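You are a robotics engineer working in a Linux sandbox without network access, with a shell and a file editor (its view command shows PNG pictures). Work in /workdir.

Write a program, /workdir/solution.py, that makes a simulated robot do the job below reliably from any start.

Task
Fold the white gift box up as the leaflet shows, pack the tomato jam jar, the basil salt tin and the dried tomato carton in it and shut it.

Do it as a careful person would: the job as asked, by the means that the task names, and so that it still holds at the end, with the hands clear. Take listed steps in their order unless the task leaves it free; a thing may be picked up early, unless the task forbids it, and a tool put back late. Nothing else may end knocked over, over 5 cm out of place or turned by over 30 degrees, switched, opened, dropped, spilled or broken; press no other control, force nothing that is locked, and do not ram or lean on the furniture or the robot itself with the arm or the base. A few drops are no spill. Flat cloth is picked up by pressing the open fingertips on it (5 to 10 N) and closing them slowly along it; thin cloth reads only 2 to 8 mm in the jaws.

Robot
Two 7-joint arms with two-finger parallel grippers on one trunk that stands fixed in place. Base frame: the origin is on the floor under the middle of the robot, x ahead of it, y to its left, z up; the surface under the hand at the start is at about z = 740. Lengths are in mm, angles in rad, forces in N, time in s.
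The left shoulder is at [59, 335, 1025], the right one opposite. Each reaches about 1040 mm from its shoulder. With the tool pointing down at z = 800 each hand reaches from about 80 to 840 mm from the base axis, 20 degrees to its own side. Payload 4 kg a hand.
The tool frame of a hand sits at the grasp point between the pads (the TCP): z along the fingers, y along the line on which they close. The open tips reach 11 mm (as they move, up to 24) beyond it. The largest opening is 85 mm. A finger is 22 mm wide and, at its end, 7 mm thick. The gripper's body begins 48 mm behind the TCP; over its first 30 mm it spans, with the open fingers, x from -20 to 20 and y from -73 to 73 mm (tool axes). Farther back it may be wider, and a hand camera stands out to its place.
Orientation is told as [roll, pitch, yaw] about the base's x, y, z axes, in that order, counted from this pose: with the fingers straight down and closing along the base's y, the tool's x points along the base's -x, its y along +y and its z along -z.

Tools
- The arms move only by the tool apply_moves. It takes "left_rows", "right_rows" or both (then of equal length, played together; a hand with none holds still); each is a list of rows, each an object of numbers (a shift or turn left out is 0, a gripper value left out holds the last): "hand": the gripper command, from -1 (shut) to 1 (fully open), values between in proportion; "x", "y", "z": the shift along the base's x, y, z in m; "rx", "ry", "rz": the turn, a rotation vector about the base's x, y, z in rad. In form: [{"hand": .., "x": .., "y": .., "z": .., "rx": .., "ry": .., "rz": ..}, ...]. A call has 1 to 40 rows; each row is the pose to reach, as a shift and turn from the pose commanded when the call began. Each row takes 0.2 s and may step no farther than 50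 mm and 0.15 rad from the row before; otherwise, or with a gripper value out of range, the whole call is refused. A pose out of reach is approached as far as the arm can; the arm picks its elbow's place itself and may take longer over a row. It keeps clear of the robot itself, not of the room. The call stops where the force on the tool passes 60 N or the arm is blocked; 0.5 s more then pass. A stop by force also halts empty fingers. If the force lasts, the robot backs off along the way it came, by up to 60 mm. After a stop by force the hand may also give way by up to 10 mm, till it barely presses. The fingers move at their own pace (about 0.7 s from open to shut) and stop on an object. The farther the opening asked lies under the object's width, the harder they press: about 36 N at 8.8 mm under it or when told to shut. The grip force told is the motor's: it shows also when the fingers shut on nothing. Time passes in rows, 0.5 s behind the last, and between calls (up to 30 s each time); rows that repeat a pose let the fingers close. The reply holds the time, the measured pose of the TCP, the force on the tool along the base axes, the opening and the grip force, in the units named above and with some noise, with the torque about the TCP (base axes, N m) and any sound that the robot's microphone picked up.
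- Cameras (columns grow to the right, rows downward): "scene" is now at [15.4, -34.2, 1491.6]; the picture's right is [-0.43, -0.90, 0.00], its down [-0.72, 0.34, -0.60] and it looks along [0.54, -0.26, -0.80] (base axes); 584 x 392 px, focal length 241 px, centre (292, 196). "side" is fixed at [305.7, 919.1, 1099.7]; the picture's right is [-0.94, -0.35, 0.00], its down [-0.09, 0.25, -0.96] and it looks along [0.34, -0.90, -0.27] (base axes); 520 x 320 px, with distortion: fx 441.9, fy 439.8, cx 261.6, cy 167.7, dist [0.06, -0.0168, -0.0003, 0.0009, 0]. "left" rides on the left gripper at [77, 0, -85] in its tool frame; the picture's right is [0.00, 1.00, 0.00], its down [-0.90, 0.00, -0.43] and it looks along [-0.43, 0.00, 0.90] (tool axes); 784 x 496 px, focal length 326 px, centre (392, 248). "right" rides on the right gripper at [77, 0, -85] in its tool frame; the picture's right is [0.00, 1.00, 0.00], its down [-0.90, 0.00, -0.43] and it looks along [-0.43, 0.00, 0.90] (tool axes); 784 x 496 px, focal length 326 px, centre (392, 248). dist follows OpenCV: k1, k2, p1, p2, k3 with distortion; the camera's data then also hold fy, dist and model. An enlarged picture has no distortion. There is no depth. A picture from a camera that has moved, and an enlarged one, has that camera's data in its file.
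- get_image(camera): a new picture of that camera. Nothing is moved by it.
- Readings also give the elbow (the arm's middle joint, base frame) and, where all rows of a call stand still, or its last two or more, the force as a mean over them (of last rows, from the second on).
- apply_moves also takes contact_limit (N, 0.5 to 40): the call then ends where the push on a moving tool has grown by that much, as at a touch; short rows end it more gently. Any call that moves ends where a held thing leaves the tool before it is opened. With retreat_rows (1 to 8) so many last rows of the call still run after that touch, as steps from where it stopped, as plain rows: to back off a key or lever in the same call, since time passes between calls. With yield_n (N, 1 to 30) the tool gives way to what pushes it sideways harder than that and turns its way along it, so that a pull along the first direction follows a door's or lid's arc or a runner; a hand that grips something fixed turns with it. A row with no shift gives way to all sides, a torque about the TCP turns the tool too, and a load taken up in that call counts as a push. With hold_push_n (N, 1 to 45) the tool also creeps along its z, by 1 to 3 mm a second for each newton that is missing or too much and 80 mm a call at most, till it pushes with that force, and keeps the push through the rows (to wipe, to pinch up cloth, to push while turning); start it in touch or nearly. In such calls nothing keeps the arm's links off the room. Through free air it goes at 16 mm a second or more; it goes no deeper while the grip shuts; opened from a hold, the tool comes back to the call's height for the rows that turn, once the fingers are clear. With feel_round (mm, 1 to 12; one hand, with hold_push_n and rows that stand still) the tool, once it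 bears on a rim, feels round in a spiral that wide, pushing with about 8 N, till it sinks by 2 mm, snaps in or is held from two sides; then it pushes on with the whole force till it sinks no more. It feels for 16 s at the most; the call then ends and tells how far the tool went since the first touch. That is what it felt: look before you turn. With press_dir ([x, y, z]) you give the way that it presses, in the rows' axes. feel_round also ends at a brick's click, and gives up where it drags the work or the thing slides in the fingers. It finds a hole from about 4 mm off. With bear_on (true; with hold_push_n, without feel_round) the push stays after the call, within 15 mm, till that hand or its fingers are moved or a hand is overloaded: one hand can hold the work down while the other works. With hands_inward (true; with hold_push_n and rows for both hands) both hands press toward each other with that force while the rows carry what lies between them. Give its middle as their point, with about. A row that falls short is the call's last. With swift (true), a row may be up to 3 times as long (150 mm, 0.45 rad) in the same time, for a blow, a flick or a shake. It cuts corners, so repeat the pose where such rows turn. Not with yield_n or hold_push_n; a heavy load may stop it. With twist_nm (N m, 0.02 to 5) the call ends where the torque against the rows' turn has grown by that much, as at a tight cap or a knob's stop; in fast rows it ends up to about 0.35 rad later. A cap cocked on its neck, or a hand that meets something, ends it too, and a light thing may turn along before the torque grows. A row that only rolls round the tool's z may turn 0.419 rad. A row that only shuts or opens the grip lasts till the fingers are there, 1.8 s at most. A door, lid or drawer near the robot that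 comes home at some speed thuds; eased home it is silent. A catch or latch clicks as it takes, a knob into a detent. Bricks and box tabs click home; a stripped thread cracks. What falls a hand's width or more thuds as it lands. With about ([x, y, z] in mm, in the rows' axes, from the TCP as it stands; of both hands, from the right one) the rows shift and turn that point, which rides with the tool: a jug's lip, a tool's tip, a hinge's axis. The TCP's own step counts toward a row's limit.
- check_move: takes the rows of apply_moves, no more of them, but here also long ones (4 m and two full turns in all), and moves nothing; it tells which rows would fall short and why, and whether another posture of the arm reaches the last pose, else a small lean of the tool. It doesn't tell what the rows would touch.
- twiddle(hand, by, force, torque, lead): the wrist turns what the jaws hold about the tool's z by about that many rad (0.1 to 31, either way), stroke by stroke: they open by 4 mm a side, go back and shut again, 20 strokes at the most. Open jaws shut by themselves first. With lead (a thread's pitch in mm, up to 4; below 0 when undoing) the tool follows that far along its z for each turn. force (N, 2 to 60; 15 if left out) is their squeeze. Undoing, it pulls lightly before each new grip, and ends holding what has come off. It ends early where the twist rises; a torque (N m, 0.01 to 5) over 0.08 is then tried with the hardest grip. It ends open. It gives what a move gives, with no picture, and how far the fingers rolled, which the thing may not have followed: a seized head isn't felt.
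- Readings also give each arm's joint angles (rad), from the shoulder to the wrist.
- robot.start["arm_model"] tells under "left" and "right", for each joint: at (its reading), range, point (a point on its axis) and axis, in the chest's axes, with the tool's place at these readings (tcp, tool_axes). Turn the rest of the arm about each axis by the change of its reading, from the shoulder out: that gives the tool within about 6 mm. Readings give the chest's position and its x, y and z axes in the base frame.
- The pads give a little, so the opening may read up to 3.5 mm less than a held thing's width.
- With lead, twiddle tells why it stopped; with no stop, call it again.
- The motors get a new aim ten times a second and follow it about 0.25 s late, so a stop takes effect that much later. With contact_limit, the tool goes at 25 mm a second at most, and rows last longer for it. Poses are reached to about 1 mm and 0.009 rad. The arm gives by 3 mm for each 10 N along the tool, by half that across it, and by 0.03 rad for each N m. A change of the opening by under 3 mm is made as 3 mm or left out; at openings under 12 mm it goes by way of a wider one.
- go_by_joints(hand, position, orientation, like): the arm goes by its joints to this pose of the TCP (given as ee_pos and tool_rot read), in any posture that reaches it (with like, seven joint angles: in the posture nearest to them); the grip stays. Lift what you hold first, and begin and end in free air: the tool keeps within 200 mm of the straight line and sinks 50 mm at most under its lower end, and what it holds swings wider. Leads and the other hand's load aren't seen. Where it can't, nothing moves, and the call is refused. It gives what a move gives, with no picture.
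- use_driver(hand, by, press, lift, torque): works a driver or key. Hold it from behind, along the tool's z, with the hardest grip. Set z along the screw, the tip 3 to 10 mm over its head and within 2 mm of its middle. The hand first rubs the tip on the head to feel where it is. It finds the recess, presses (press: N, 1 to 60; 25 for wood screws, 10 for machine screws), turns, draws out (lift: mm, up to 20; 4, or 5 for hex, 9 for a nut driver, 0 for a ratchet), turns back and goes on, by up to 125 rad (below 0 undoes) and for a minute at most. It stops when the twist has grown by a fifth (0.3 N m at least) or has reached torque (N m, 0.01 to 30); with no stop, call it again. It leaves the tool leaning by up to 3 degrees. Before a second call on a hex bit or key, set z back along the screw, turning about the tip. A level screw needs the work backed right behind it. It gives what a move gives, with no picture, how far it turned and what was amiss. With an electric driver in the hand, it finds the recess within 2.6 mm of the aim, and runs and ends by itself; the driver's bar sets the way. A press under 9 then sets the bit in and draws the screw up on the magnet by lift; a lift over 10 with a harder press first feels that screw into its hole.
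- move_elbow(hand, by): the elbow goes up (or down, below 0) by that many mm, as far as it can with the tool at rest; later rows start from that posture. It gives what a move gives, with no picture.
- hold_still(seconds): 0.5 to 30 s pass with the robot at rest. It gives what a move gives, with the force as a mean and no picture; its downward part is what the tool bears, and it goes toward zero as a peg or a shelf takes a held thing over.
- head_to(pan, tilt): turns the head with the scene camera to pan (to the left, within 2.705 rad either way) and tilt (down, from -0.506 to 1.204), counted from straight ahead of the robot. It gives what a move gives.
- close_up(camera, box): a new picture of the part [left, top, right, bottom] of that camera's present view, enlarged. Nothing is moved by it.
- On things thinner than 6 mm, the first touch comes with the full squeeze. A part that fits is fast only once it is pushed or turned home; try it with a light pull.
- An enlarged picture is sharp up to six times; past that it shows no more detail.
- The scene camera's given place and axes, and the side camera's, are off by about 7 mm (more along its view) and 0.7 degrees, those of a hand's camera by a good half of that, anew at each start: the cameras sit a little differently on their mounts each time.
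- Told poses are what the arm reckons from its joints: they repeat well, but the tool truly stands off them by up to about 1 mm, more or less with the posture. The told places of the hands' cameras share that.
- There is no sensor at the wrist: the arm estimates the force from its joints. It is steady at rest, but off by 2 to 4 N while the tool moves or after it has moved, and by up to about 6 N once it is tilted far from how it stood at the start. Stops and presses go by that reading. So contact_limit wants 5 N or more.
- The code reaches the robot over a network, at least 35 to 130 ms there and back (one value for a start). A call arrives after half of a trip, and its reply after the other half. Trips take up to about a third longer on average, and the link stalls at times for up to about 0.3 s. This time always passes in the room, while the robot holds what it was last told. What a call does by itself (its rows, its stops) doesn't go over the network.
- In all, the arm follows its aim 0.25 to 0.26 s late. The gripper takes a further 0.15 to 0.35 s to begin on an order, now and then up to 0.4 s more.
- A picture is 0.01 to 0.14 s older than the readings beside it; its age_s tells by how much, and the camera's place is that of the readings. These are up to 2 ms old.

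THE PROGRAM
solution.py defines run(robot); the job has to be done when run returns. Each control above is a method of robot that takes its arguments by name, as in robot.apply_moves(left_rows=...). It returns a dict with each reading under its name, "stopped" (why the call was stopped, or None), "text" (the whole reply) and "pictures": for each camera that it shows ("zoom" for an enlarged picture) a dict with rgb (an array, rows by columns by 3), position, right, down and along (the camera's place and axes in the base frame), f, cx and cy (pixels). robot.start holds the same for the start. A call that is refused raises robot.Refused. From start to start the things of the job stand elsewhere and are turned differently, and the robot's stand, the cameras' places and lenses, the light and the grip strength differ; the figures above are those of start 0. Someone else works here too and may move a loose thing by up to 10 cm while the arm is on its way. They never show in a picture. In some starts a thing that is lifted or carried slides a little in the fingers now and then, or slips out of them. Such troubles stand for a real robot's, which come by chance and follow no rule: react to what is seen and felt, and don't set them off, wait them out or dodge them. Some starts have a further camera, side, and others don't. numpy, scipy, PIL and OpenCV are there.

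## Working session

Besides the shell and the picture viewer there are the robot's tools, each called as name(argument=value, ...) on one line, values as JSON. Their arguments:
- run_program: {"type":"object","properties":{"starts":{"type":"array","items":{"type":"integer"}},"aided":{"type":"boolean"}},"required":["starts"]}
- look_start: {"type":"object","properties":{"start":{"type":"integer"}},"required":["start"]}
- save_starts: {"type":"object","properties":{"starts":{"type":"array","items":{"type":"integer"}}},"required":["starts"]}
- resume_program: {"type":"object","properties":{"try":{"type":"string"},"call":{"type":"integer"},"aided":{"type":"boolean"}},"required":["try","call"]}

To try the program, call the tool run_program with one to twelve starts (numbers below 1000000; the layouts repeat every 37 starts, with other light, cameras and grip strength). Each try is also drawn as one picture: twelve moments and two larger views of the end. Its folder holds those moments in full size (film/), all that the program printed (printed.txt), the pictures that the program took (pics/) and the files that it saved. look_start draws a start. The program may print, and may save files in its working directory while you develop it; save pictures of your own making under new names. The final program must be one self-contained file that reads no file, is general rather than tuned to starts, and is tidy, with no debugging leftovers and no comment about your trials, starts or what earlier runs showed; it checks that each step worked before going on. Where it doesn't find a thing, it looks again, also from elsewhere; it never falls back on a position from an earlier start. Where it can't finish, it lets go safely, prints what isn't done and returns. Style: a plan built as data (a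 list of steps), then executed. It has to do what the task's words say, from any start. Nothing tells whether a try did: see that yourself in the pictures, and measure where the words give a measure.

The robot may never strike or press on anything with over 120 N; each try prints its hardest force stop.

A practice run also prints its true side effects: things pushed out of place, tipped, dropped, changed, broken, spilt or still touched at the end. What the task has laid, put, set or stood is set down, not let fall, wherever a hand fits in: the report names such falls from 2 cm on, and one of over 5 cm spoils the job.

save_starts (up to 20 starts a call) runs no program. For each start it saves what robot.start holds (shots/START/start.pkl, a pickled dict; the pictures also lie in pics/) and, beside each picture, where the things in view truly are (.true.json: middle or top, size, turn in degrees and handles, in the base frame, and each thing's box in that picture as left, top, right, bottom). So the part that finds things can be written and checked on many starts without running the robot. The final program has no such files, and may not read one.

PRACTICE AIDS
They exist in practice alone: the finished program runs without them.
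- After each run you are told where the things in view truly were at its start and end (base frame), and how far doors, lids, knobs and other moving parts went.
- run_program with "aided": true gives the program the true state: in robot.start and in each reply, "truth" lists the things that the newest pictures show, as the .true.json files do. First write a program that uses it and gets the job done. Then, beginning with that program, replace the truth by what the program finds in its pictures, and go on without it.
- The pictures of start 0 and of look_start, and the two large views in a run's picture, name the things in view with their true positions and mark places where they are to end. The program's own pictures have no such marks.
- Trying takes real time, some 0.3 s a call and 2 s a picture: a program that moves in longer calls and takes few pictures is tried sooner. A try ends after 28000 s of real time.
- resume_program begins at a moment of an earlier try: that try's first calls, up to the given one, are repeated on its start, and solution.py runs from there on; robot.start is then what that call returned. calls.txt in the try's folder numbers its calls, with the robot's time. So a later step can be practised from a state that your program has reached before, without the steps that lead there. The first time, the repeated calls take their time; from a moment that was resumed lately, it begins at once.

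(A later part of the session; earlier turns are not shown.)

```bash
cd /workdir/src; cat h_pack.py i_plan.py z_dbg.py; cat ../tl.py ../t2.py
```

```text
# ---------------------------------------------------------------- steps: packing

SHOULDER = SHOULDERS["right"]
STEEPEST_IN_BOX = 30
OVER_GOODS, OVER_WALL = 46, 66


class Grip(NamedTuple):
    """How the right hand takes a good: leaning back from the direction yaw, with the fingers closing across it."""
    good: Good
    yaw: float
    lean: float
    width: float
    spread: float

    def pose(self, x, y, yaw, lift):
        """The hand with the good's foot at (x, y), lift above the table, and the fingers spread wider than the good."""
        tip = max(5 + 11 * sin(self.lean), self.good.height - 22)
        return finger(Box(x, y, yaw), 0, 0, tip + lift, CAMERA_OUT, -self.lean, opening=min(85, self.width + self.spread), depth=22)

    def at(self, place, lift, back=0):
        pose = self.pose(*place[:2], self.yaw, lift)
        return pose.shifted(-back * pose.axes[:, 2])

    def fits_box(self):
        return self.width == self.good.width and self.lean <= STEEPEST_IN_BOX


def choose_grip(job, good, place):
    """The most upright grip that the arm reaches, with the open fingers clear of the other goods and the arm of the wall."""
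    away = math.degrees(math.atan2(place[1] - SHOULDER[1], place[0] - SHOULDER[0]))
    oblong, spread = good.length > good.width, 24
    if job.floor(place):
        ways, spread = [(job.box.yaw + oblong * wrap(place[2] - job.box.yaw, 180), good.width)], 12
    elif oblong:
        ways = [(wrap(place[2] + 90 * k), (good.width, good.length)[k % 2]) for k in range(4)]
    else:
        ways = [(away + off, good.width) for off in range(-80, 81, 20)]

    def cost(grip):
        pose = grip.at(place, 0)
        if abs(grip.yaw) > 115 + 25 * (grip.yaw > 0) or np.linalg.norm(grip.at(place, OVER_WALL).wrist() - SHOULDER) > REACH - 8:
            return math.inf
        fingers = [pose.at[:2] + s * (pose.opening / 2 + 6) * pose.axes[:2, 1] for s in (1, -1)]
        gap = min([np.linalg.norm(f - there[:2]) - other.length / 2 - 14 for other, there in job.places.items()
                   if other is not good for f in fingers] + [15])
        walled = max(0, SHOULDER[1] + 60 - grip.at(place, 0, 100).wrist()[1])
        return grip.lean + 0.05 * abs(grip.yaw - away - 20) - 4 * gap + 0.01 * walled ** 2 + 100 * (not grip.fits_box())

    grip = min((Grip(good, yaw, lean, width, spread) for yaw, width in ways for lean in range(15, 61, 3)), key=cost)
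    if cost(grip) == math.inf:
        raise Stuck(f"the {good.name} is out of reach")
    return grip


def hunt(job, good):
    """Look for a good that isn't where it was: with the head, and with the hands from several places."""
    for x, y, yaw in ((480, -160, 0), (700, -160, 10), (job.box.x, job.box.y, 90), (420, 40, 40), (680, 60, 40)):
        job.arms.travel({"right": finger(Box(x, y, yaw), 0, 0, 190, CAMERA_OUT, -25, opening=60)}, job.clear_height())
        for camera in ("right", "scene", "left"):
            place = job.sight(good, camera)
            if place is not None:
                return place
    raise Stuck(f"the {good.name} is nowhere to be seen")


def holds(job, grip, part=0.4):
    return job.arms.state["right_gripper_force"] > part * grip.good.force and job.arms.pose("right").opening > grip.width - 8


def pick(job, good):
    """Hover over the good until the picture shows it right under the fingers, then take it no harder than it needs."""
    arms = job.arms
    place = job.places.pop(good, None)
    for _ in range(5):
        if place is None:
            place = hunt(job, good)
        grip = choose_grip(job, good, place)
        near_box = max(arms.aim["right"].at[1], place[1]) > job.box.y - 150
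        arms.travel({"right": grip.at(place, 0, 100)}, job.clear_height() if near_box else 70)
        before, place = place, job.sight(good, "right")
        if place is not None and np.linalg.norm((place - before)[:2]) < 20:
            break
    else:
        raise Stuck(f"the {good.name} doesn't stay in view")
    job.places[good], floor = place, job.floor(place)
    grip = grip._replace(yaw=grip.yaw + (wrap(place[2] - grip.yaw, 90) if good.length > good.width else 0))
    arms.go("right", grip.at(place, floor, 52), step=25, wait=0)
    arms.go("right", grip.at(place, floor), step=5, contact_limit=8)
    for squeeze in np.arange(good.squeeze, good.squeeze + 4, good.squeeze / 2):
        arms.go("right", grip._replace(spread=4).at(place, floor), wait=2)
        grip = grip._replace(spread=-squeeze)
        arms.go("right", grip.at(place, floor), wait=3)
        if holds(job, grip, 1):
            return grip, place
    raise Stuck(f"the {good.name} isn't between the fingers")


def set_down(job, grip, place):
    arms, floor = job.arms, job.floor(place)
    arms.go("right", grip.at(place, floor + 14), step=12, wait=0)
    arms.go("right", grip.at(place, floor), step=4)
    opened = grip._replace(spread=9)
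    arms.go("right", opened.at(place, floor), wait=3)
    arms.go("right", opened.at(place, floor, 50), opened.at(place, floor + 55, 50), step=20)


def carry(job, grip, place, way):
    """Carry the held good through the way's (x, y, yaw, lift) and set it down under the last.

    If the arm is held up, the good goes back to where it stood; if it slips out, it is sought under the hand.
    """
    arms = job.arms
    poses = [grip.at(place, way[0][3])]
    for point in way:
        poses += turning("right", poses[-1], grip.pose(*point))
    try:
        arms.go("right", poses[0], step=15, wait=0)
        arms.go("right", *poses, step=25, airborne=True)
        if not holds(job, grip):
            raise Stuck(f"the {grip.good.name} has slipped out")
    except Stuck:
        if holds(job, grip):
            arms.mind_elbow()
            arms.go("right", *turning("right", arms.aim["right"], grip.at(place, OVER_WALL)), step=15, airborne=True)
            set_down(job, grip, place)
        else:
            job.places[grip.good] = vec(*arms.pose("right").at[:2], place[2])
        raise
    x, y, yaw, _ = way[-1]
    job.places[grip.good] = vec(x, y, yaw + 90 * (grip.width != grip.good.width))
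    set_down(job, grip._replace(yaw=yaw), way[-1])


def free_spot(job, good):
    """A place on the table within easy reach, clear of the other goods and the tray."""
    others = [place[:2] for other, place in job.places.items() if other is not good] + [vec(job.box.x, job.box.y - 60)]
    spots = [vec(x, y) for x in (520, 600, 680) for y in (-170, -100, -30)]
    return max(spots, key=lambda spot: min(min(np.linalg.norm(spot - other), 130) for other in others) + spot[0] / 100)


def pack(job, good):
    """Take the good to its spot, straight in over the right side. One that can't be taken so is first set down nearer."""
    box = job.box

    def over(u, lift):
        return (*box.at(u, good.spot[1], 0)[:2], box.yaw, lift)

    job.travel(left=finger(box, 250, 20, 170, CAMERA_OUT, 15))
    grip, place = pick(job, good)
    if not grip.fits_box() and not job.floor(place):
        carry(job, grip, place, [(*free_spot(job, good), 0, OVER_GOODS)])
        grip, place = pick(job, good)
    approach = [over(-190, OVER_GOODS), over(-145, OVER_WALL), over(good.spot[0], OVER_WALL)]
    carry(job, grip, place, [over(good.spot[0], 14)] if job.floor(place) else approach)
    place = job.sight(good, "right")
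    if place is not None:
        job.places[good] = place
        if np.linalg.norm(job.in_box_axes(place) - good.spot) < 12:
            job.packed[good] = job.places.pop(good)


# ---------------------------------------------------------------- the plan

class Step(NamedTuple):
    """act is tried until done holds. After each try the box is looked at, unless expected (the folds it should leave) is None."""
    name: str
    act: Callable
    done: Callable
    expected: dict = None
    tries: int = 4


def folds_within(ranges):
    return lambda job: all(low <= job.box.folds[name] <= high for name, (low, high) in ranges.items())


def rolled(job):
    return job.box.folds["wall top"] + job.box.folds["inner wall"]


def side_step(hand):
    return Step(f"fold up the {hand} side", partial(fold_side, hand=hand), folds_within({f"{hand} side": (68, 105)}),
                {f"{hand} side": 81, f"{hand} front ear": -30, f"{hand} back ear": -30})


def ear_step(hand, end, over):
    name = f"{hand} {'front' if end < 0 else 'back'} ear"
    return Step(f"fold in the {name}", partial(fold_ear, hand=hand, end=end, over=over), folds_within({name: (72, 110)}), {name: 90})


def wing_step(hand):
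    name = f"{hand} wing"
    return Step(f"crease the {name}", partial(fold_wing, hand=hand), folds_within({name: (84, 110)}), {name: 92})


def shift_step(name, to_x):
    return Step(name, partial(shift_tray, to_x=to_x), partial(tray_at, to_x=to_x), {})


def lid_is_shut(job):
    return job.box.folds["back wall"] > 82 and job.box.folds["back wall"] + job.box.folds["lid"] > 177


PLAN = [
    Step("find the blank", survey, lambda job: job.found),
    Step("slide the blank to the work place", drag_blank, blank_in_place, tries=9),
    Step("check the hand cameras", calibrate, lambda job: job.calibrated),
    *[side_step(hand) for hand in HANDS],
    *[ear_step(hand, -1, 172) for hand in HANDS],
    Step("crease the inner wall", curl_inner_wall, lambda job: rolled(job) > 15, {"inner wall": 32}),
    Step("roll the front wall in", roll_front, lambda job: job.locked, {"front wall": 45}),
    *[ear_step(hand, 1, 175) for hand in HANDS],
    Step("find the table's edge", find_table_edge, lambda job: job.table_edge is not None),
    shift_step("bring the lid onto the table", flap_work_x),
    *[wing_step(hand) for hand in HANDS],
    Step("crease the flap", fold_flap, folds_within({"flap": (40, 100)}), {"flap": 50}),
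    shift_step("bring the tray near", lambda job: LID_WORK_X),
    Step("fold up the back wall", raise_back, folds_within({"back wall": (24, 95)}), {"back wall": 36, "lid": 0}),
    *[Step(f"pack the {good.name}", partial(pack, good=good), lambda job, good=good: good in job.packed, {}, 6) for good in GOODS],
    Step("shut the lid", shut_lid, lid_is_shut, {"back wall": 88, "lid": 92, "flap": 88}),
]


def carry_out(job, step):
    for _ in range(step.tries):
        if step.done(job):
            break
        expected = step.expected
        try:
            step.act(job)
        except Stuck as trouble:
            print(f"{step.name}: {trouble}")
            job.arms.back_off()
            expected = expected or ({} if job.found else None)
        if expected is not None:
            job.look(expected)
    return step.done(job)


def run(robot):
    job = Job(robot)
    for index, step in enumerate(PLAN):
        try:
            done = carry_out(job, step)
        except Stuck as trouble:
            print(f"{step.name}: {trouble}")
            done = False
        if not done:
            print("Not done:", "; ".join(left.name for left in PLAN[index:]))
            return
    print("The box is folded, packed and shut.")


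# ================= DEBUG LAYER =================
import pickle, time, sys
ABBR = {"left side": "LS", "right side": "RS", "left front ear": "LFE", "right front ear": "RFE", "left back ear": "LBE", "right back ear": "RBE", "front wall": "FW", "wall top": "WT", "inner wall": "IW", "back wall": "BW", "lid": "LID", "flap": "FL", "left wing": "LW", "right wing": "RW"}
DBG = {"folds": dict.fromkeys(CREASES, 0.0), "pose": None, "log": [], "shown": dict.fromkeys(CREASES, 0.0), "job": None, "n": 0, "goods": {}}
LOGF = open("moves.txt", "w", buffering=1); STEPF = open("steps.txt", "w", buffering=1)
def _mine(n):
    n = n.replace("white gift box ", "").replace("lid wing", "wing").replace("lid flap", "flap")
    return n.replace("left", "R#").replace("right", "left").replace("R#", "right")
def _truth(r):
    for t in r.get("truth") or []:
        if t["name"] == "white gift box": DBG["pose"] = (*t["centre"][:2], t["yaw"], t["tilt"])
        elif "now" in t: DBG["folds"][_mine(t["name"])] = t["now"]
        elif "gift" not in t["name"] and "centre" in t: DBG["goods"][t["name"]] = (*t["centre"], t.get("yaw"), t.get("tilt"))
class Spy:
    def __init__(self, robot): self.r, self.start, self.Refused = robot, robot.start, robot.Refused
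    def __getattr__(self, name):
        def f(**kw):
            r = getattr(self.r, name)(**kw); _truth(r); DBG["n"] += 1
            if name == "get_image": DBG["log"].append(("pic", DBG["n"], kw["camera"], DBG["pose"], dict(DBG["folds"]), dict(DBG["goods"])))
            if "time_s" in r: DBG["t"] = r["time_s"]; DBG["r"] = r
            return r
        return f
def _line(arms, tag):
    r = arms.state; box = DBG["job"].box
    s = f"{DBG['n']} t={r['time_s']} {tag}"
    for h in HANDS:
        p = arms.pose(h); f = vec(*r[h + "_contact_force"]) @ turn("z", box.yaw)
        s += f" {h[0].upper()}{np.round(box.local(p.at + p.axes[:, 2] * TIP), 1).tolist()} e{np.linalg.norm(arms.lag(h)):.1f} f{np.round(f).astype(int).tolist()}" + (f" o{p.opening:.1f}/{r[h + '_gripper_force']:.0f}" if p.opening > 1 else "")
    s += f" elb{r['right_elbow'][1]:.0f}"
    if DBG["pose"]: s += " box%.0f,%.0f,%.0f,%.0f" % DBG["pose"]
    for n in CREASES:
        if abs(DBG["folds"][n] - DBG["shown"][n]) >= 1.5: s += f" {ABBR[n]}={DBG['folds'][n]:.0f}"; DBG["shown"][n] = DBG["folds"][n]
    extra = [l[:200] for l in r["text"].split("\n") if not any(l.startswith(k) for k in ("time_s", "left_", "right_", "chest", "head", "stops so far", "left joints", "right joints"))]
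    print(s.replace(", ", ","), *extra, file=LOGF)
    extra = [e for e in extra if "hardest" not in e]
    if any("heard" not in e for e in extra): print("  !", DBG["n"], tag, *extra)
_move = Arms.move
def _m(self, *a, **k):
    f = sys._getframe(1)
    while f.f_code.co_name in ("go", "travel"): f = f.f_back
    try: _move(self, *a, **k)
    finally: _line(self, f"{f.f_code.co_name}:{f.f_lineno}")
Arms.move = _m
_look = Job.look
def _l(self, expected=None):
    before, t0 = self.box, time.process_time()
    try: views = _look(self, expected)
    finally: DBG["log"].append(("look", DBG["n"], (before.x, before.y, before.yaw, before.folds), expected, {k: v.copy() for k, v in self.mounts.items()}))
    b = self.box; s = f"  look {b.x:.0f},{b.y:.0f},{b.yaw:.1f} " + " ".join(f"{ABBR[n]}={b.folds[n]:.0f}" for n in expected or {})
    if DBG["pose"]:
        s += f" err {b.x - DBG['pose'][0]:.1f},{b.y - DBG['pose'][1]:.1f},{wrap(b.yaw - DBG['pose'][2]):.1f}"
        bad = {n: DBG["folds"][n] for n in CREASES if abs(b.folds[n] - DBG["folds"][n]) > 5}
        s += "".join(f" {ABBR[n]}:{b.folds[n]:.0f}!{v:.0f}" for n, v in bad.items())
        if OVERRIDE: self.box = b.folded(bad)
    s += " ag%d/%d" % agreement(b, views)
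    print(s, file=LOGF)
    DBG["last"] = s
    return views
Job.look = _l
_carry = carry_out
def carry_out(job, step):
    DBG["job"] = job; DBG["last"] = ""; n0 = DBG["n"]; count = [0]
    print("==", step.name, file=LOGF)
    def act(j): count[0] += 1; step.act(j)
    try: return _carry(job, step._replace(act=act))
    finally:
        print(f"{DBG['n']} t={DBG.get('t', 0):.0f} {step.name[-18:]} x{count[0]}{DBG['last']}", file=STEPF)
        state = {k: v for k, v in job.__dict__.items() if k not in ("robot", "arms", "box", "places", "packed")}
        state.update(box=(job.box.x, job.box.y, job.box.yaw, job.box.folds), places={g.name: p for g, p in job.places.items()}, packed={g.name: p for g, p in job.packed.items()},
                     aim={h: tuple(p) for h, p in job.arms.aim.items()})
        DBG["log"].append(("step", DBG["n"], step.name, pickle.loads(pickle.dumps(state))))
        pickle.dump(DBG["log"], open("log.pkl", "wb"))
_run = run
def run(robot):
    global PLAN
    _truth(robot.start)
    if RESUME:
        state, name = RESUME
        init = Job.__init__
        def patched(self, robot):
            init(self, robot); s = dict(state)
            self.box = Box(*s.pop("box")); by = {g.name: g for g in GOODS}
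            self.places = {by[k]: v for k, v in s.pop("places").items()}; self.packed = {by[k]: v for k, v in s.pop("packed").items()}
            self.arms.aim = {h: Pose(*p) for h, p in s.pop("aim").items()}; self.__dict__.update(s)
            DBG["folds"].update(self.box.folds); DBG["shown"].update(self.box.folds)
        Job.__init__ = patched
        PLAN = PLAN[[s.name for s in PLAN].index(name) + 1:]
    if UNTIL: PLAN = PLAN[:[s.name for s in PLAN].index(UNTIL) + 1]
    _run(Spy(robot))
OVERRIDE, RESUME, UNTIL = True, None, None
import pickle,json,glob,sys,os,numpy as np,cv2,time
from PIL import Image
src="".join(open(f).read() for f in sorted(glob.glob('/workdir/src/[a-i]_*.py')))
exec(src)
def pic(path):
    d=json.load(open(path.replace('.png','.json'))); d['rgb']=np.array(Image.open(path).convert('RGB')); return d
def rundir(r): return glob.glob(f'/workdir/runs/{r[0]:03d}_start{r[1]}' if isinstance(r,tuple) else f'/workdir/runs/{int(r):03d}_*')[0]
def log(r): return pickle.load(open(rundir(r)+'/log.pkl','rb'))
def pics(r):
    """list of (n, camera, pose, folds, goods, path)"""
    L=[e for e in log(r) if e[0]=='pic']
    P=sorted(glob.glob(rundir(r)+'/pics/*.png'),key=lambda p:int(os.path.basename(p).split('_')[0]))
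    return L,P[-len(L):]
def draw(p,view,box,reach=3,scale=2):
    im=cv2.resize(p['rgb'],None,fx=scale,fy=scale,interpolation=cv2.INTER_CUBIC)
    index,flat,pixels,per_mm,miss=match_edges(box,view,reach)
    for q,m in zip(pixels,miss):
        cv2.circle(im,tuple(int(round((c+0.5)*scale-0.5)) for c in q),2,(0,200,0) if abs(m)<1.5 else (255,0,0),-1)
    return im
def save(ims,path='/workdir/v.png',cols=2,width=1500):
    while len(ims)%cols: ims.append(np.zeros_like(ims[0]))
    im=np.vstack([np.hstack(ims[i:i+cols]) for i in range(0,len(ims),cols)])
    if im.shape[1]>width: im=cv2.resize(im,None,fx=width/im.shape[1],fy=width/im.shape[1],interpolation=cv2.INTER_AREA)
    Image.fromarray(im).save(path)
from tl import *
from multiprocessing import Pool
cv2.setNumThreads(1)
AB={"left side":"LS","right side":"RS","left front ear":"LFE","right front ear":"RFE","left back ear":"LBE","right back ear":"RBE","front wall":"FW","wall top":"WT","inner wall":"IW","back wall":"BW","lid":"LID","flap":"FL","left wing":"LW","right wing":"RW"}
def looks(r):
    L,P=pics(r); P=P[-len(L):]; by={e[1]:(e,p) for e,p in zip(L,P)}
    for e in log(r):
        if e[0]=='look' and e[1] in by and e[1]-1 in by:
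            yield e,(lambda e=e:[View(by[n][0][2],pic(by[n][1]),e[4][by[n][0][2]].copy()) for n in (e[1]-1,e[1])]),by[e[1]][0]
def one(r):
    out=[]
    for e,views,t in looks(r):
        if e[1]<45: continue
        views=views(); ex=e[3] or {}
        if 'flap' in ex and 'lid' in ex: ex=PLAN[-1].expected
        b=find_box(Box(*e[2]),views,ex,LOCKED if e[2][3]['wall top']==84 else (),False)
        if b is None: out.append(f'{e[1]} NONE'); continue
        bad=' '.join(f"{AB[n]}:{b.folds[n]:.0f}!{t[4][n]:.0f}" for n in CREASES if abs(b.folds[n]-t[4][n])>(9 if n=='flap' else 5))
        err=np.array([b.x-t[3][0],b.y-t[3][1],wrap(b.yaw-t[3][2])])
        if bad or (abs(err)>(2.5,2.5,1.3)).any() or t[4]['lid']>60: out.append(f"{e[1]} err {np.round(err,1)} {bad}"+(f" sum {b.folds['back wall']+b.folds['lid']:.1f} true {t[4]['back wall']+t[4]['lid']:.1f}" if t[4]['lid']>60 else ''))
    return r,out
if __name__=='__main__':
    rs=[(int(d.split('/')[-1][:3]),int(d.split('start')[1])) for a in sys.argv[1:] for d in sorted(glob.glob(f'/workdir/runs/{a}*'))]
    with Pool(4) as p:
        for r,out in p.imap(one,rs): print(r,' | '.join(out))
```

```bash
cd /workdir/runs; ls | tail -20; for d in 060_*; do echo "#### $d"; cat $d/printed.txt | cut -c1-220 | tail -12; tail -6 $d/steps.txt | cut -c1-200; grep -o "elb-[0-9]*" $d/moves.txt | sort -t- -k2 -n | tail -1; done
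```

```text
057_start25
057_start3
057_start7
058_start13
059_start25
059_start39
059_start42
059_start45
059_start49
059_start51
059_start57
059_start7
060_start13
060_start25
060_start42
060_start45
060_start49
060_start51
060_start57
060_start7
#### 060_start13
The box is folded, packed and shut.
215 t=457 ring the tray near x1  look 547,170,90.3  err -0.6,-0.1,0.3 ag452/501
230 t=509 d up the back wall x1  look 549,169,90.5 BW=37 LID=-2 err -0.5,0.2,0.5 FL:63!55 ag352/375
257 t=557 the tomato jam jar x1  look 549,169,90.5  err -0.1,0.3,0.5 FL:61!55 ag352/375
287 t=605 the basil salt tin x1  look 549,169,90.4  err -0.3,0.2,0.4 FL:63!55 ag349/373
320 t=658 ried tomato carton x1  look 549,169,90.5  err -0.1,0.4,0.5 FL:63!55 ag339/373
349 t=723 shut the lid x1  look 551,169,90.5 BW=88 LID=93 FL=85 err 0.2,-0.5,0.5 ag327/467
elb-316
#### 060_start25
  ! 323 pick:1153 stopped in row 4 (right hand): the held thing left the tool; the commanded pose is now the measured one
pack the dried tomato carton: stopped in row 4 (right hand): the held thing left the tool; the commanded pose is now the measured one
The box is folded, packed and shut.
209 t=449 ring the tray near x1  look 547,169,90.5  err -0.9,0.2,0.5 FL:47!54 ag414/492
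224 t=502 d up the back wall x1  look 548,169,90.7 BW=37 LID=-2 err -0.8,-0.2,0.7 FL:60!54 ag340/372
255 t=555 the tomato jam jar x1  look 548,169,90.7  err -0.7,-0.4,0.7 FL:60!54 ag339/374
308 t=634 the basil salt tin x1  look 548,169,90.7  err -0.8,-0.3,0.7 FL:59!54 ag341/377
387 t=765 ried tomato carton x2  look 548,169,90.7  err -0.6,-0.3,0.7 FL:60!54 ag335/375
416 t=830 shut the lid x1  look 552,168,90.5 BW=88 LID=92 FL=87 err 0.5,-1.4,0.5 ag309/452
elb-330
#### 060_start42
  ! 283 pick:1153 stopped in row 4 (right hand): the held thing left the tool; the commanded pose is now the measured one
pack the dried tomato carton: stopped in row 4 (right hand): the held thing left the tool; the commanded pose is now the measured one
The box is folded, packed and shut.
205 t=425 ring the tray near x1  look 546,170,89.6  err -1.1,0.4,-0.4 ag461/500
220 t=478 d up the back wall x1  look 548,170,89.3 BW=36 LID=-1 err -1.0,0.3,-0.7 FL:61!55 ag345/384
248 t=526 the tomato jam jar x1  look 548,170,89.2  err -1.4,0.3,-0.8 FL:62!55 ag340/381
276 t=570 the basil salt tin x1  look 548,171,89.3  err -0.9,0.6,-0.7 FL:62!55 ag334/380
312 t=643 ried tomato carton x2  look 548,170,89.2  err -1.4,0.2,-0.8 FL:62!55 ag335/376
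341 t=706 shut the lid x1  look 549,171,89.4 BW=88 LID=92 FL=47 err -0.7,1.5,-0.6 FL:47!88 ag260/418
elb-322
#### 060_start45
  ! 281 pick:1153 stopped in row 4 (right hand): the held thing left the tool; the commanded pose is now the measured one
pack the dried tomato carton: stopped in row 4 (right hand): the held thing left the tool; the commanded pose is now the measured one
The box is folded, packed and shut.
197 t=424 ring the tray near x1  look 546,169,90.0  err -1.5,0.4,0.0 ag405/490
212 t=476 d up the back wall x1  look 547,170,89.4 BW=37 LID=-3 err -1.1,-0.0,-0.6 FL:63!54 ag327/370
244 t=532 the tomato jam jar x1  look 547,170,89.3  err -1.2,-0.0,-0.7 FL:62!54 ag330/365
272 t=579 the basil salt tin x1  look 547,170,89.4  err -1.2,-0.0,-0.6 FL:62!54 ag336/367
310 t=655 ried tomato carton x2  look 547,170,89.4  err -1.2,-0.1,-0.6 FL:62!54 ag332/369
343 t=746 shut the lid x1  look 549,168,89.5 BW=89 LID=92 FL=62 err -0.9,-0.6,-0.5 FL:62!88 LBE:85!91 RBE:84!91 ag281/465
elb-319
#### 060_start49
  ! 306 carry:1179 stopped in row 4 (right hand): the held thing left the tool; the commanded pose is now the measured one
pack the basil salt tin: stopped in row 4 (right hand): the held thing left the tool; the commanded pose is now the measured one
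shut the lid: the box can't be made out
Not done: shut the lid
250 t=504 ring the tray near x1  look 548,169,90.7  err -0.8,0.5,0.7 WT:84!78 IW:95!101 ag391/493
265 t=559 d up the back wall x1  look 549,168,91.1 BW=38 LID=-3 err -1.3,0.7,1.1 WT:84!78 IW:95!101 FL:65!54 ag322/363
292 t=605 the tomato jam jar x1  look 549,168,91.2  err -1.1,1.1,1.2 WT:84!78 IW:95!101 FL:65!54 ag310/363
348 t=689 the basil salt tin x2  look 549,168,91.2  err -1.0,1.1,1.2 WT:84!78 IW:95!101 FL:64!54 ag316/365
377 t=735 ried tomato carton x1  look 549,168,91.1  err -0.9,0.6,1.1 WT:84!78 IW:95!101 FL:65!54 LBE:95!90 ag315/360
415 t=838 shut the lid x1
elb-344
#### 060_start51
The box is folded, packed and shut.
216 t=437 ring the tray near x1  look 547,170,89.7  err -0.5,0.1,-0.3 ag451/494
231 t=489 d up the back wall x1  look 549,170,89.3 BW=36 LID=-2 err -0.2,-0.2,-0.7 FL:61!55 ag335/366
275 t=552 the tomato jam jar x1  look 549,170,89.3  err -0.1,-0.1,-0.7 FL:62!55 ag332/367
303 t=596 the basil salt tin x1  look 549,170,89.2  err -0.2,-0.1,-0.8 FL:63!55 ag331/366
331 t=641 ried tomato carton x1  look 549,170,89.2  err -0.1,-0.1,-0.8 FL:62!55 ag327/366
360 t=705 shut the lid x1  look 551,170,89.3 BW=89 LID=92 FL=46 err 0.2,-0.4,-0.7 FL:46!88 ag313/446
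elb-341
#### 060_start57
The box is folded, packed and shut.
219 t=451 ring the tray near x1  look 547,171,89.8  err -1.5,-0.4,-0.2 ag453/492
234 t=502 d up the back wall x1  look 547,171,89.6 BW=37 LID=-3 err -1.5,-0.1,-0.4 FL:61!54 ag347/371
257 t=548 the tomato jam jar x1  look 547,171,89.6  err -1.6,-0.1,-0.4 FL:60!54 ag349/373
286 t=595 the basil salt tin x1  look 547,171,89.6  err -1.7,-0.1,-0.4 FL:60!54 ag351/372
314 t=642 ried tomato carton x1  look 547,171,89.6  err -1.6,-0.2,-0.4 FL:60!54 ag339/371
344 t=708 shut the lid x1  look 550,171,89.8 BW=91 LID=89 FL=88 err -0.6,-0.5,-0.2 ag308/414
elb-304
#### 060_start7
pack the dried tomato carton: the dried tomato carton isn't between the fingers
The box is folded, packed and shut.
214 t=442 ring the tray near x1  look 546,171,89.7  err -1.6,-0.2,-0.3 ag451/492
228 t=492 d up the back wall x1  look 548,170,89.1 BW=36 LID=-1 err -1.7,-0.5,-0.9 FL:61!55 ag341/375
255 t=541 the tomato jam jar x1  look 549,171,89.0  err -1.4,-0.5,-1.0 FL:61!55 ag336/372
284 t=587 the basil salt tin x1  look 548,170,89.1  err -1.5,-0.6,-0.9 FL:62!55 ag342/372
355 t=695 ried tomato carton x2  look 549,170,89.0  err -1.3,-0.6,-1.0 FL:61!55 ag336/374
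384 t=760 shut the lid x1  look 551,172,89.1 BW=89 LID=91 FL=88 err -0.3,0.7,-0.9 ag278/416
elb-331
```

```bash
cd /workdir/runs; for d in 060_start25 060_start42 060_start45 060_start7; do echo "#### $d"; sed -n '/== pack the dried/,/== shut/p' $d/moves.txt | sed -E 's/ L\[[^]]*\] e[0-9.]+ f\[[^]]*\]( o[0-9.]+\/[0-9]+)?//; s/ box[-0-9,]+//' | cut -c1-200 | grep -v "^[0-9]* t=[0-9.]* \(views_of\|travel\)" ; done
```

```text
#### 060_start25
== pack the dried tomato carton
309 t=638.2 pack:1209 R[-80.4,54.3,150.7] e1.8 f[0,-1,0] elb-125
316 t=649.3 pick:1140 R[-326.8,-273.8,98.3] e0.8 f[0,-1,0] o85.0/0 elb-298
318 t=650.7 pick:1148 R[-303.6,-278.8,54.7] e0.9 f[1,0,1] o85.0/0 elb-278
319 t=653.8 pick:1149 R[-290.7,-295.2,7.4] e0.7 f[2,0,1] o85.0/0 elb-268
320 t=655.5 pick:1151 R[-290.8,-295.1,7.2] e0.8 f[2,1,1] o74.5/0 elb-268
321 t=657.4 pick:1153 R[-290.7,-295.1,7.3] e0.7 f[2,1,1] o69.7/1 elb-268
322 t=658.8 pick:1151 R[-290.7,-295.1,7.3] e0.7 f[2,0,1] o74.5/0 elb-268
323 t=660.7 pick:1153 R[-290.7,-295.2,7.1] e0.0 f[1,0,1] o68.3/0 elb-268 stopped in row 4 (right hand): the held thing left the tool; the commanded pose is now the measured one
324 t=661.7 back_off:633 R[-290.7,-295.2,7.2] e0.1 f[1,0,1] o68.3/0 elb-268
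325 t=663.3 back_off:633 R[-290.7,-295.2,7.3] e0.2 f[1,0,1] o80.5/0 elb-268
326 t=665.4 back_off:633 R[-302.8,-279.2,52.8] e0.4 f[1,0,0] o80.5/0 elb-278
  look 548,169,90.6  err -0.8,-0.4,0.6 FL:60!54 ag336/374
336 t=680.6 pack:1209 R[-80.0,55.2,150.2] e0.7 f[1,-1,0] elb-130
342 t=690.4 pick:1140 R[-312.0,-266.4,101.3] e1.0 f[0,0,1] o85.0/0 elb-280
344 t=691.8 pick:1148 R[-301.5,-284.1,55.7] e1.1 f[1,-1,0] o85.0/0 elb-272
345 t=694.8 pick:1149 R[-290.6,-298.2,7.0] e0.3 f[1,0,1] o85.0/0 elb-263
346 t=696.4 pick:1151 R[-290.7,-298.3,7.1] e0.2 f[1,0,1] o74.5/0 elb-263
347 t=698.1 pick:1153 R[-290.7,-298.3,7.2] e0.2 f[1,0,1] o69.1/0 elb-263
348 t=699.7 pick:1151 R[-290.7,-298.3,7.2] e0.2 f[1,0,1] o74.5/0 elb-263
349 t=701.5 pick:1153 R[-290.7,-298.3,7.2] e0.2 f[1,0,1] o68.3/0 elb-263
350 t=703.1 pick:1151 R[-290.7,-298.3,7.2] e0.2 f[1,0,1] o74.5/0 elb-263
351 t=704.8 pick:1153 R[-290.7,-298.3,7.2] e0.2 f[1,0,1] o68.3/0 elb-263
352 t=706.4 pick:1151 R[-290.7,-298.2,7.2] e0.3 f[1,0,1] o74.5/0 elb-263
353 t=708.2 pick:1153 R[-290.6,-298.2,7.2] e0.3 f[1,0,1] o67.5/1 elb-263
354 t=709.8 carry:1178 R[-290.9,-298.0,53.3] e0.4 f[1,-1,0] o67.5/1 elb-263
357 t=714.3 carry:1179 R[-340.1,-129.7,53.0] e1.0 f[0,-1,0] o67.5/1 elb-197
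358 t=716.2 set_down:1161 R[-340.5,-129.3,21.1] e0.8 f[0,-1,2] o67.5/1 elb-194
359 t=717.9 set_down:1162 R[-340.4,-128.7,7.3] e0.5 f[0,-1,0] o67.5/1 elb-193
360 t=719.7 set_down:1164 R[-340.4,-128.7,7.3] e0.5 f[0,-1,0] o79.7/0 elb-192
361 t=722.5 set_down:1165 R[-339.8,-111.2,108.7] e0.3 f[0,0,0] o79.7/0 elb-205
366 t=729.8 pick:1140 R[-365.8,-127.6,102.8] e0.5 f[1,0,0] o66.4/0 elb-330
368 t=732.0 pick:1148 R[-356.0,-131.3,56.5] e1.1 f[1,0,1] o66.4/0 elb-325
369 t=735.0 pick:1149 R[-342.0,-130.7,6.1] e0.3 f[0,0,1] o66.4/0 elb-318
370 t=736.6 pick:1151 R[-343.1,-130.8,6.0] e1.1 f[1,0,1] o46.4/0 elb-319
371 t=738.4 pick:1153 R[-343.1,-130.8,6.1] e1.2 f[1,0,1] o41.3/2 elb-319
372 t=739.9 carry:1178 R[-342.5,-130.6,52.7] e0.9 f[0,-1,-1] o41.3/2 elb-319
379 t=749.6 carry:1179 R[0.0,45.6,72.0] e0.7 f[0,0,0] o41.3/2 elb-119
380 t=751.2 set_down:1161 R[-0.1,45.8,23.0] e0.6 f[1,1,1] o41.3/1 elb-110
381 t=752.9 set_down:1162 R[0.2,45.6,9.6] e0.9 f[1,0,2] o41.3/1 elb-107
382 t=754.7 set_down:1164 R[0.2,45.6,9.6] e0.9 f[1,0,2] o50.8/0 elb-107
383 t=756.7 set_down:1165 R[-12.6,45.6,112.9] e0.8 f[1,-1,0] o50.8/0 elb-134
  look 548,169,90.7  err -0.6,-0.3,0.7 FL:60!54 ag335/375
== shut the lid
#### 060_start42
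== pack the dried tomato carton
277 t=573.1 pack:1209 R[-81.6,55.1,150.8] e1.7 f[2,1,-4] elb-102
278 t=576.4 pick:1140 R[-324.3,-162.8,102.4] e1.0 f[0,1,-2] o66.3/0 elb-127
280 t=577.9 pick:1148 R[-342.8,-174.0,56.4] e1.6 f[0,0,-1] o66.3/0 elb-133
281 t=580.9 pick:1149 R[-352.6,-183.4,6.0] e0.7 f[1,0,-3] o66.3/0 elb-134
282 t=582.7 pick:1151 R[-352.7,-183.4,6.0] e0.8 f[1,0,-3] o46.3/0 elb-134
283 t=584.6 pick:1153 R[-352.8,-183.3,6.3] e0.0 f[1,0,-3] o40.8/0 elb-134 stopped in row 4 (right hand): the held thing left the tool; the commanded pose is now the measured one
284 t=585.6 back_off:633 R[-352.8,-183.3,6.3] e0.0 f[1,0,-3] o40.8/0 elb-134
285 t=587.1 back_off:633 R[-352.8,-183.3,6.3] e0.0 f[1,0,-3] o52.8/0 elb-134
286 t=589.1 back_off:633 R[-342.3,-175.0,55.0] e0.6 f[0,-1,-2] o52.8/0 elb-134
  look 548,170,89.2  err -1.3,0.3,-0.8 FL:63!55 ag337/375
290 t=596.9 pack:1209 R[-79.5,52.9,150.2] e0.6 f[2,2,-3] elb-107
291 t=601.1 pick:1140 R[-331.0,-168.0,102.7] e0.4 f[-1,-1,-2] o66.3/0 elb-138
293 t=602.4 pick:1148 R[-341.1,-175.3,55.8] e0.6 f[1,1,-3] o66.3/0 elb-134
294 t=605.4 pick:1149 R[-351.3,-184.1,5.7] e0.3 f[1,1,-5] o66.3/0 elb-135
295 t=607.0 pick:1151 R[-351.3,-184.1,5.7] e0.3 f[1,1,-5] o46.3/0 elb-135
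296 t=608.8 pick:1153 R[-351.4,-184.1,5.7] e0.4 f[1,1,-5] o41.6/0 elb-135
297 t=610.3 pick:1151 R[-351.4,-184.1,5.7] e0.4 f[1,1,-5] o46.3/0 elb-135
298 t=612.1 pick:1153 R[-351.4,-184.1,5.7] e0.4 f[1,1,-5] o40.8/0 elb-135
299 t=613.7 pick:1151 R[-351.4,-184.1,5.7] e0.4 f[1,1,-5] o45.5/0 elb-135
300 t=615.2 pick:1153 R[-351.4,-184.1,5.7] e0.4 f[1,1,-4] o40.3/0 elb-135
301 t=616.8 pick:1151 R[-351.5,-184.1,5.7] e0.5 f[1,1,-5] o46.0/0 elb-135
302 t=618.6 pick:1153 R[-351.5,-184.1,5.8] e0.4 f[1,1,-4] o40.0/2 elb-135
303 t=619.9 carry:1178 R[-351.0,-184.2,51.7] e0.2 f[0,1,-4] o40.0/2 elb-141
304 t=627.9 carry:1179 R[0.5,46.3,72.2] e0.4 f[2,2,-4] o40.0/2 elb-141
305 t=629.5 set_down:1161 R[0.2,45.5,22.5] e0.7 f[2,2,-2] o40.0/2 elb-132
306 t=631.0 set_down:1162 R[0.1,45.8,8.9] e0.5 f[1,1,-2] o40.0/2 elb-129
307 t=632.8 set_down:1164 R[0.0,45.8,8.9] e0.6 f[1,1,-2] o50.7/0 elb-129
308 t=634.8 set_down:1165 R[-12.9,46.2,112.6] e0.7 f[1,-1,-3] o50.7/0 elb-159
  look 548,170,89.2  err -1.4,0.2,-0.8 FL:62!55 ag335/376
== shut the lid
#### 060_start45
== pack the dried tomato carton
273 t=582.3 pack:1209 R[-79.2,55.1,149.0] e1.6 f[0,4,2] elb-113
274 t=585.7 pick:1140 R[-307.4,83.8,101.9] e0.9 f[1,1,2] o66.4/0 elb-157
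276 t=587.3 pick:1148 R[-312.1,75.0,56.1] e0.9 f[1,1,1] o66.4/0 elb-137
277 t=590.3 pick:1149 R[-319.6,63.5,5.3] e1.2 f[1,2,3] o66.4/0 elb-119
278 t=592.0 pick:1151 R[-319.6,63.6,5.3] e1.2 f[0,2,3] o46.4/0 elb-119
279 t=593.8 pick:1153 R[-319.6,63.6,5.4] e1.2 f[0,3,3] o41.6/0 elb-119
280 t=595.3 pick:1151 R[-319.6,63.6,5.4] e1.2 f[0,2,3] o46.4/0 elb-119
281 t=597.3 pick:1153 R[-319.6,63.7,4.9] e0.0 f[1,2,2] o43.9/0 elb-119 stopped in row 4 (right hand): the held thing left the tool; the commanded pose is now the measured one
282 t=598.3 back_off:633 R[-319.6,63.7,4.9] e0.0 f[1,2,2] o40.0/0 elb-119
283 t=600.0 back_off:633 R[-319.7,63.7,4.9] e0.1 f[1,2,2] o52.0/0 elb-119
284 t=602.0 back_off:633 R[-312.3,74.5,53.3] e0.4 f[2,2,0] o52.0/0 elb-135
  look 547,170,89.4  err -1.3,-0.0,-0.6 FL:63!54 ag330/366
288 t=609.3 pack:1209 R[-80.4,54.2,150.5] e0.7 f[2,2,2] elb-118
289 t=612.8 pick:1140 R[-306.4,85.1,102.4] e1.2 f[1,2,1] o66.1/0 elb-160
291 t=614.1 pick:1148 R[-311.9,73.1,55.5] e0.9 f[2,2,2] o66.1/0 elb-139
292 t=617.1 pick:1149 R[-319.9,63.3,5.5] e0.8 f[3,2,0] o66.1/0 elb-122
293 t=618.8 pick:1151 R[-319.9,63.3,5.5] e0.8 f[3,2,0] o46.1/0 elb-122
294 t=620.6 pick:1153 R[-319.9,63.3,5.5] e0.8 f[4,2,0] o40.9/0 elb-122
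295 t=622.3 pick:1151 R[-319.9,63.3,5.5] e0.8 f[3,2,0] o46.1/0 elb-122
296 t=624.1 pick:1153 R[-319.9,63.3,5.5] e0.8 f[3,2,0] o40.0/0 elb-122
297 t=625.8 pick:1151 R[-319.9,63.3,5.5] e0.8 f[3,2,0] o46.1/0 elb-122
298 t=627.4 pick:1153 R[-319.9,63.3,5.5] e0.8 f[3,2,0] o40.0/0 elb-122
299 t=629.1 pick:1151 R[-319.9,63.3,5.5] e0.8 f[3,2,0] o46.1/0 elb-122
300 t=630.9 pick:1153 R[-319.9,63.3,5.6] e0.8 f[3,2,0] o39.6/2 elb-122
301 t=632.3 carry:1178 R[-319.6,63.2,51.7] e0.5 f[0,1,0] o39.6/1 elb-141
302 t=639.6 carry:1179 R[0.6,46.7,71.8] e0.7 f[0,2,0] o39.6/1 elb-166
303 t=641.2 set_down:1161 R[0.2,46.6,22.5] e0.8 f[2,2,1] o39.6/0 elb-157
304 t=642.9 set_down:1162 R[0.6,46.3,9.0] e0.3 f[2,3,1] o39.6/2 elb-154
305 t=644.7 set_down:1164 R[0.6,46.3,9.0] e0.3 f[2,2,1] o51.7/0 elb-154
306 t=646.7 set_down:1165 R[-13.0,46.0,112.6] e0.7 f[1,1,-2] o51.7/0 elb-183
  look 547,170,89.4  err -1.2,-0.1,-0.6 FL:62!54 ag332/369
== shut the lid
#### 060_start7
== pack the dried tomato carton
285 t=591.0 pack:1209 R[-79.5,54.5,149.3] e1.2 f[0,0,1] elb-104
291 t=599.6 pick:1140 R[-395.6,-6.1,102.4] e1.0 f[0,-1,0] o66.5/0 elb-269
293 t=600.9 pick:1148 R[-394.6,-21.0,55.6] e0.6 f[-1,0,0] o66.5/0 elb-264
294 t=603.9 pick:1149 R[-390.3,-33.0,5.4] e0.9 f[1,-1,0] o66.5/0 elb-263
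295 t=605.7 pick:1151 R[-390.3,-33.0,5.5] e0.9 f[1,-1,0] o46.4/0 elb-263
296 t=607.3 pick:1153 R[-390.3,-33.0,5.5] e0.9 f[1,-1,0] o40.5/0 elb-263
297 t=608.9 pick:1151 R[-390.3,-33.0,5.5] e0.9 f[1,-1,0] o46.4/0 elb-263
298 t=610.7 pick:1153 R[-390.3,-33.0,5.5] e0.9 f[1,-1,0] o40.5/0 elb-263
299 t=612.3 pick:1151 R[-390.3,-33.0,5.5] e0.9 f[1,-1,-1] o46.4/0 elb-263
300 t=614.1 pick:1153 R[-390.3,-33.0,5.5] e0.9 f[1,-1,-1] o39.6/0 elb-263
301 t=615.7 pick:1151 R[-390.3,-33.0,5.5] e0.9 f[1,-1,0] o46.4/0 elb-263
302 t=617.5 pick:1153 R[-390.3,-33.0,5.5] e0.9 f[1,-1,0] o39.6/0 elb-263
303 t=618.9 pick:1151 R[-390.3,-33.0,5.5] e0.9 f[1,-1,0] o46.4/0 elb-263
304 t=620.5 pick:1153 R[-390.3,-33.0,5.5] e0.9 f[1,-1,0] o38.4/0 elb-263
305 t=621.9 pick:1151 R[-390.3,-33.0,5.5] e0.9 f[1,-1,-1] o46.4/0 elb-263
306 t=623.7 pick:1153 R[-390.3,-33.0,5.5] e0.9 f[1,-1,0] o37.6/0 elb-263
307 t=625.3 pick:1151 R[-390.3,-33.0,5.5] e0.9 f[1,-1,0] o46.4/0 elb-263
308 t=627.1 pick:1153 R[-390.3,-33.0,5.5] e0.9 f[1,-1,0] o37.6/0 elb-263
309 t=628.3 back_off:633 R[-390.3,-33.0,5.5] e0.0 f[1,-1,-1] o37.6/0 elb-263
310 t=629.9 back_off:633 R[-390.3,-32.5,5.3] e0.5 f[0,0,0] o49.6/0 elb-263
311 t=631.9 back_off:633 R[-394.1,-20.0,53.3] e0.8 f[-1,0,1] o49.6/0 elb-265
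  look 549,171,89.1  err -1.5,-0.5,-0.9 FL:61!55 ag339/376
321 t=645.8 pack:1209 R[-80.3,54.6,149.6] e0.8 f[0,1,0] elb-104
327 t=654.0 pick:1140 R[-398.8,-8.2,101.6] e1.2 f[0,1,0] o65.6/0 elb-268
331 t=658.4 hunt:1119 R[-331.5,63.2,189.4] e0.7 f[0,0,1] o59.7/0 elb-225
334 t=661.1 pick:1140 R[-393.3,84.8,102.6] e0.5 f[1,0,0] o65.6/0 elb-277
336 t=662.5 pick:1148 R[-390.1,74.3,54.9] e1.3 f[1,0,0] o65.6/0 elb-270
337 t=665.5 pick:1149 R[-385.9,61.6,5.4] e0.6 f[0,-1,1] o65.6/0 elb-269
338 t=667.1 pick:1151 R[-386.0,61.7,5.4] e0.6 f[0,-1,1] o45.6/0 elb-269
339 t=668.7 pick:1153 R[-385.9,61.6,5.5] e0.5 f[0,-1,0] o41.1/1 elb-269
340 t=670.1 carry:1178 R[-386.0,61.7,52.1] e0.4 f[1,1,-1] o41.1/1 elb-267
347 t=679.6 carry:1179 R[0.7,46.3,71.6] e0.5 f[0,0,1] o41.1/2 elb-135
348 t=681.2 set_down:1161 R[0.7,46.4,21.8] e1.2 f[1,-1,1] o41.1/1 elb-125
349 t=682.8 set_down:1162 R[0.5,46.9,8.2] e1.1 f[1,0,-2] o41.1/1 elb-122
350 t=684.6 set_down:1164 R[0.6,46.9,8.2] e1.1 f[1,0,-1] o51.2/0 elb-122
351 t=686.6 set_down:1165 R[-12.8,46.2,111.9] e0.6 f[1,1,1] o51.2/0 elb-153
  look 549,170,89.0  err -1.3,-0.6,-1.0 FL:61!55 ag336/374
== shut the lid
```

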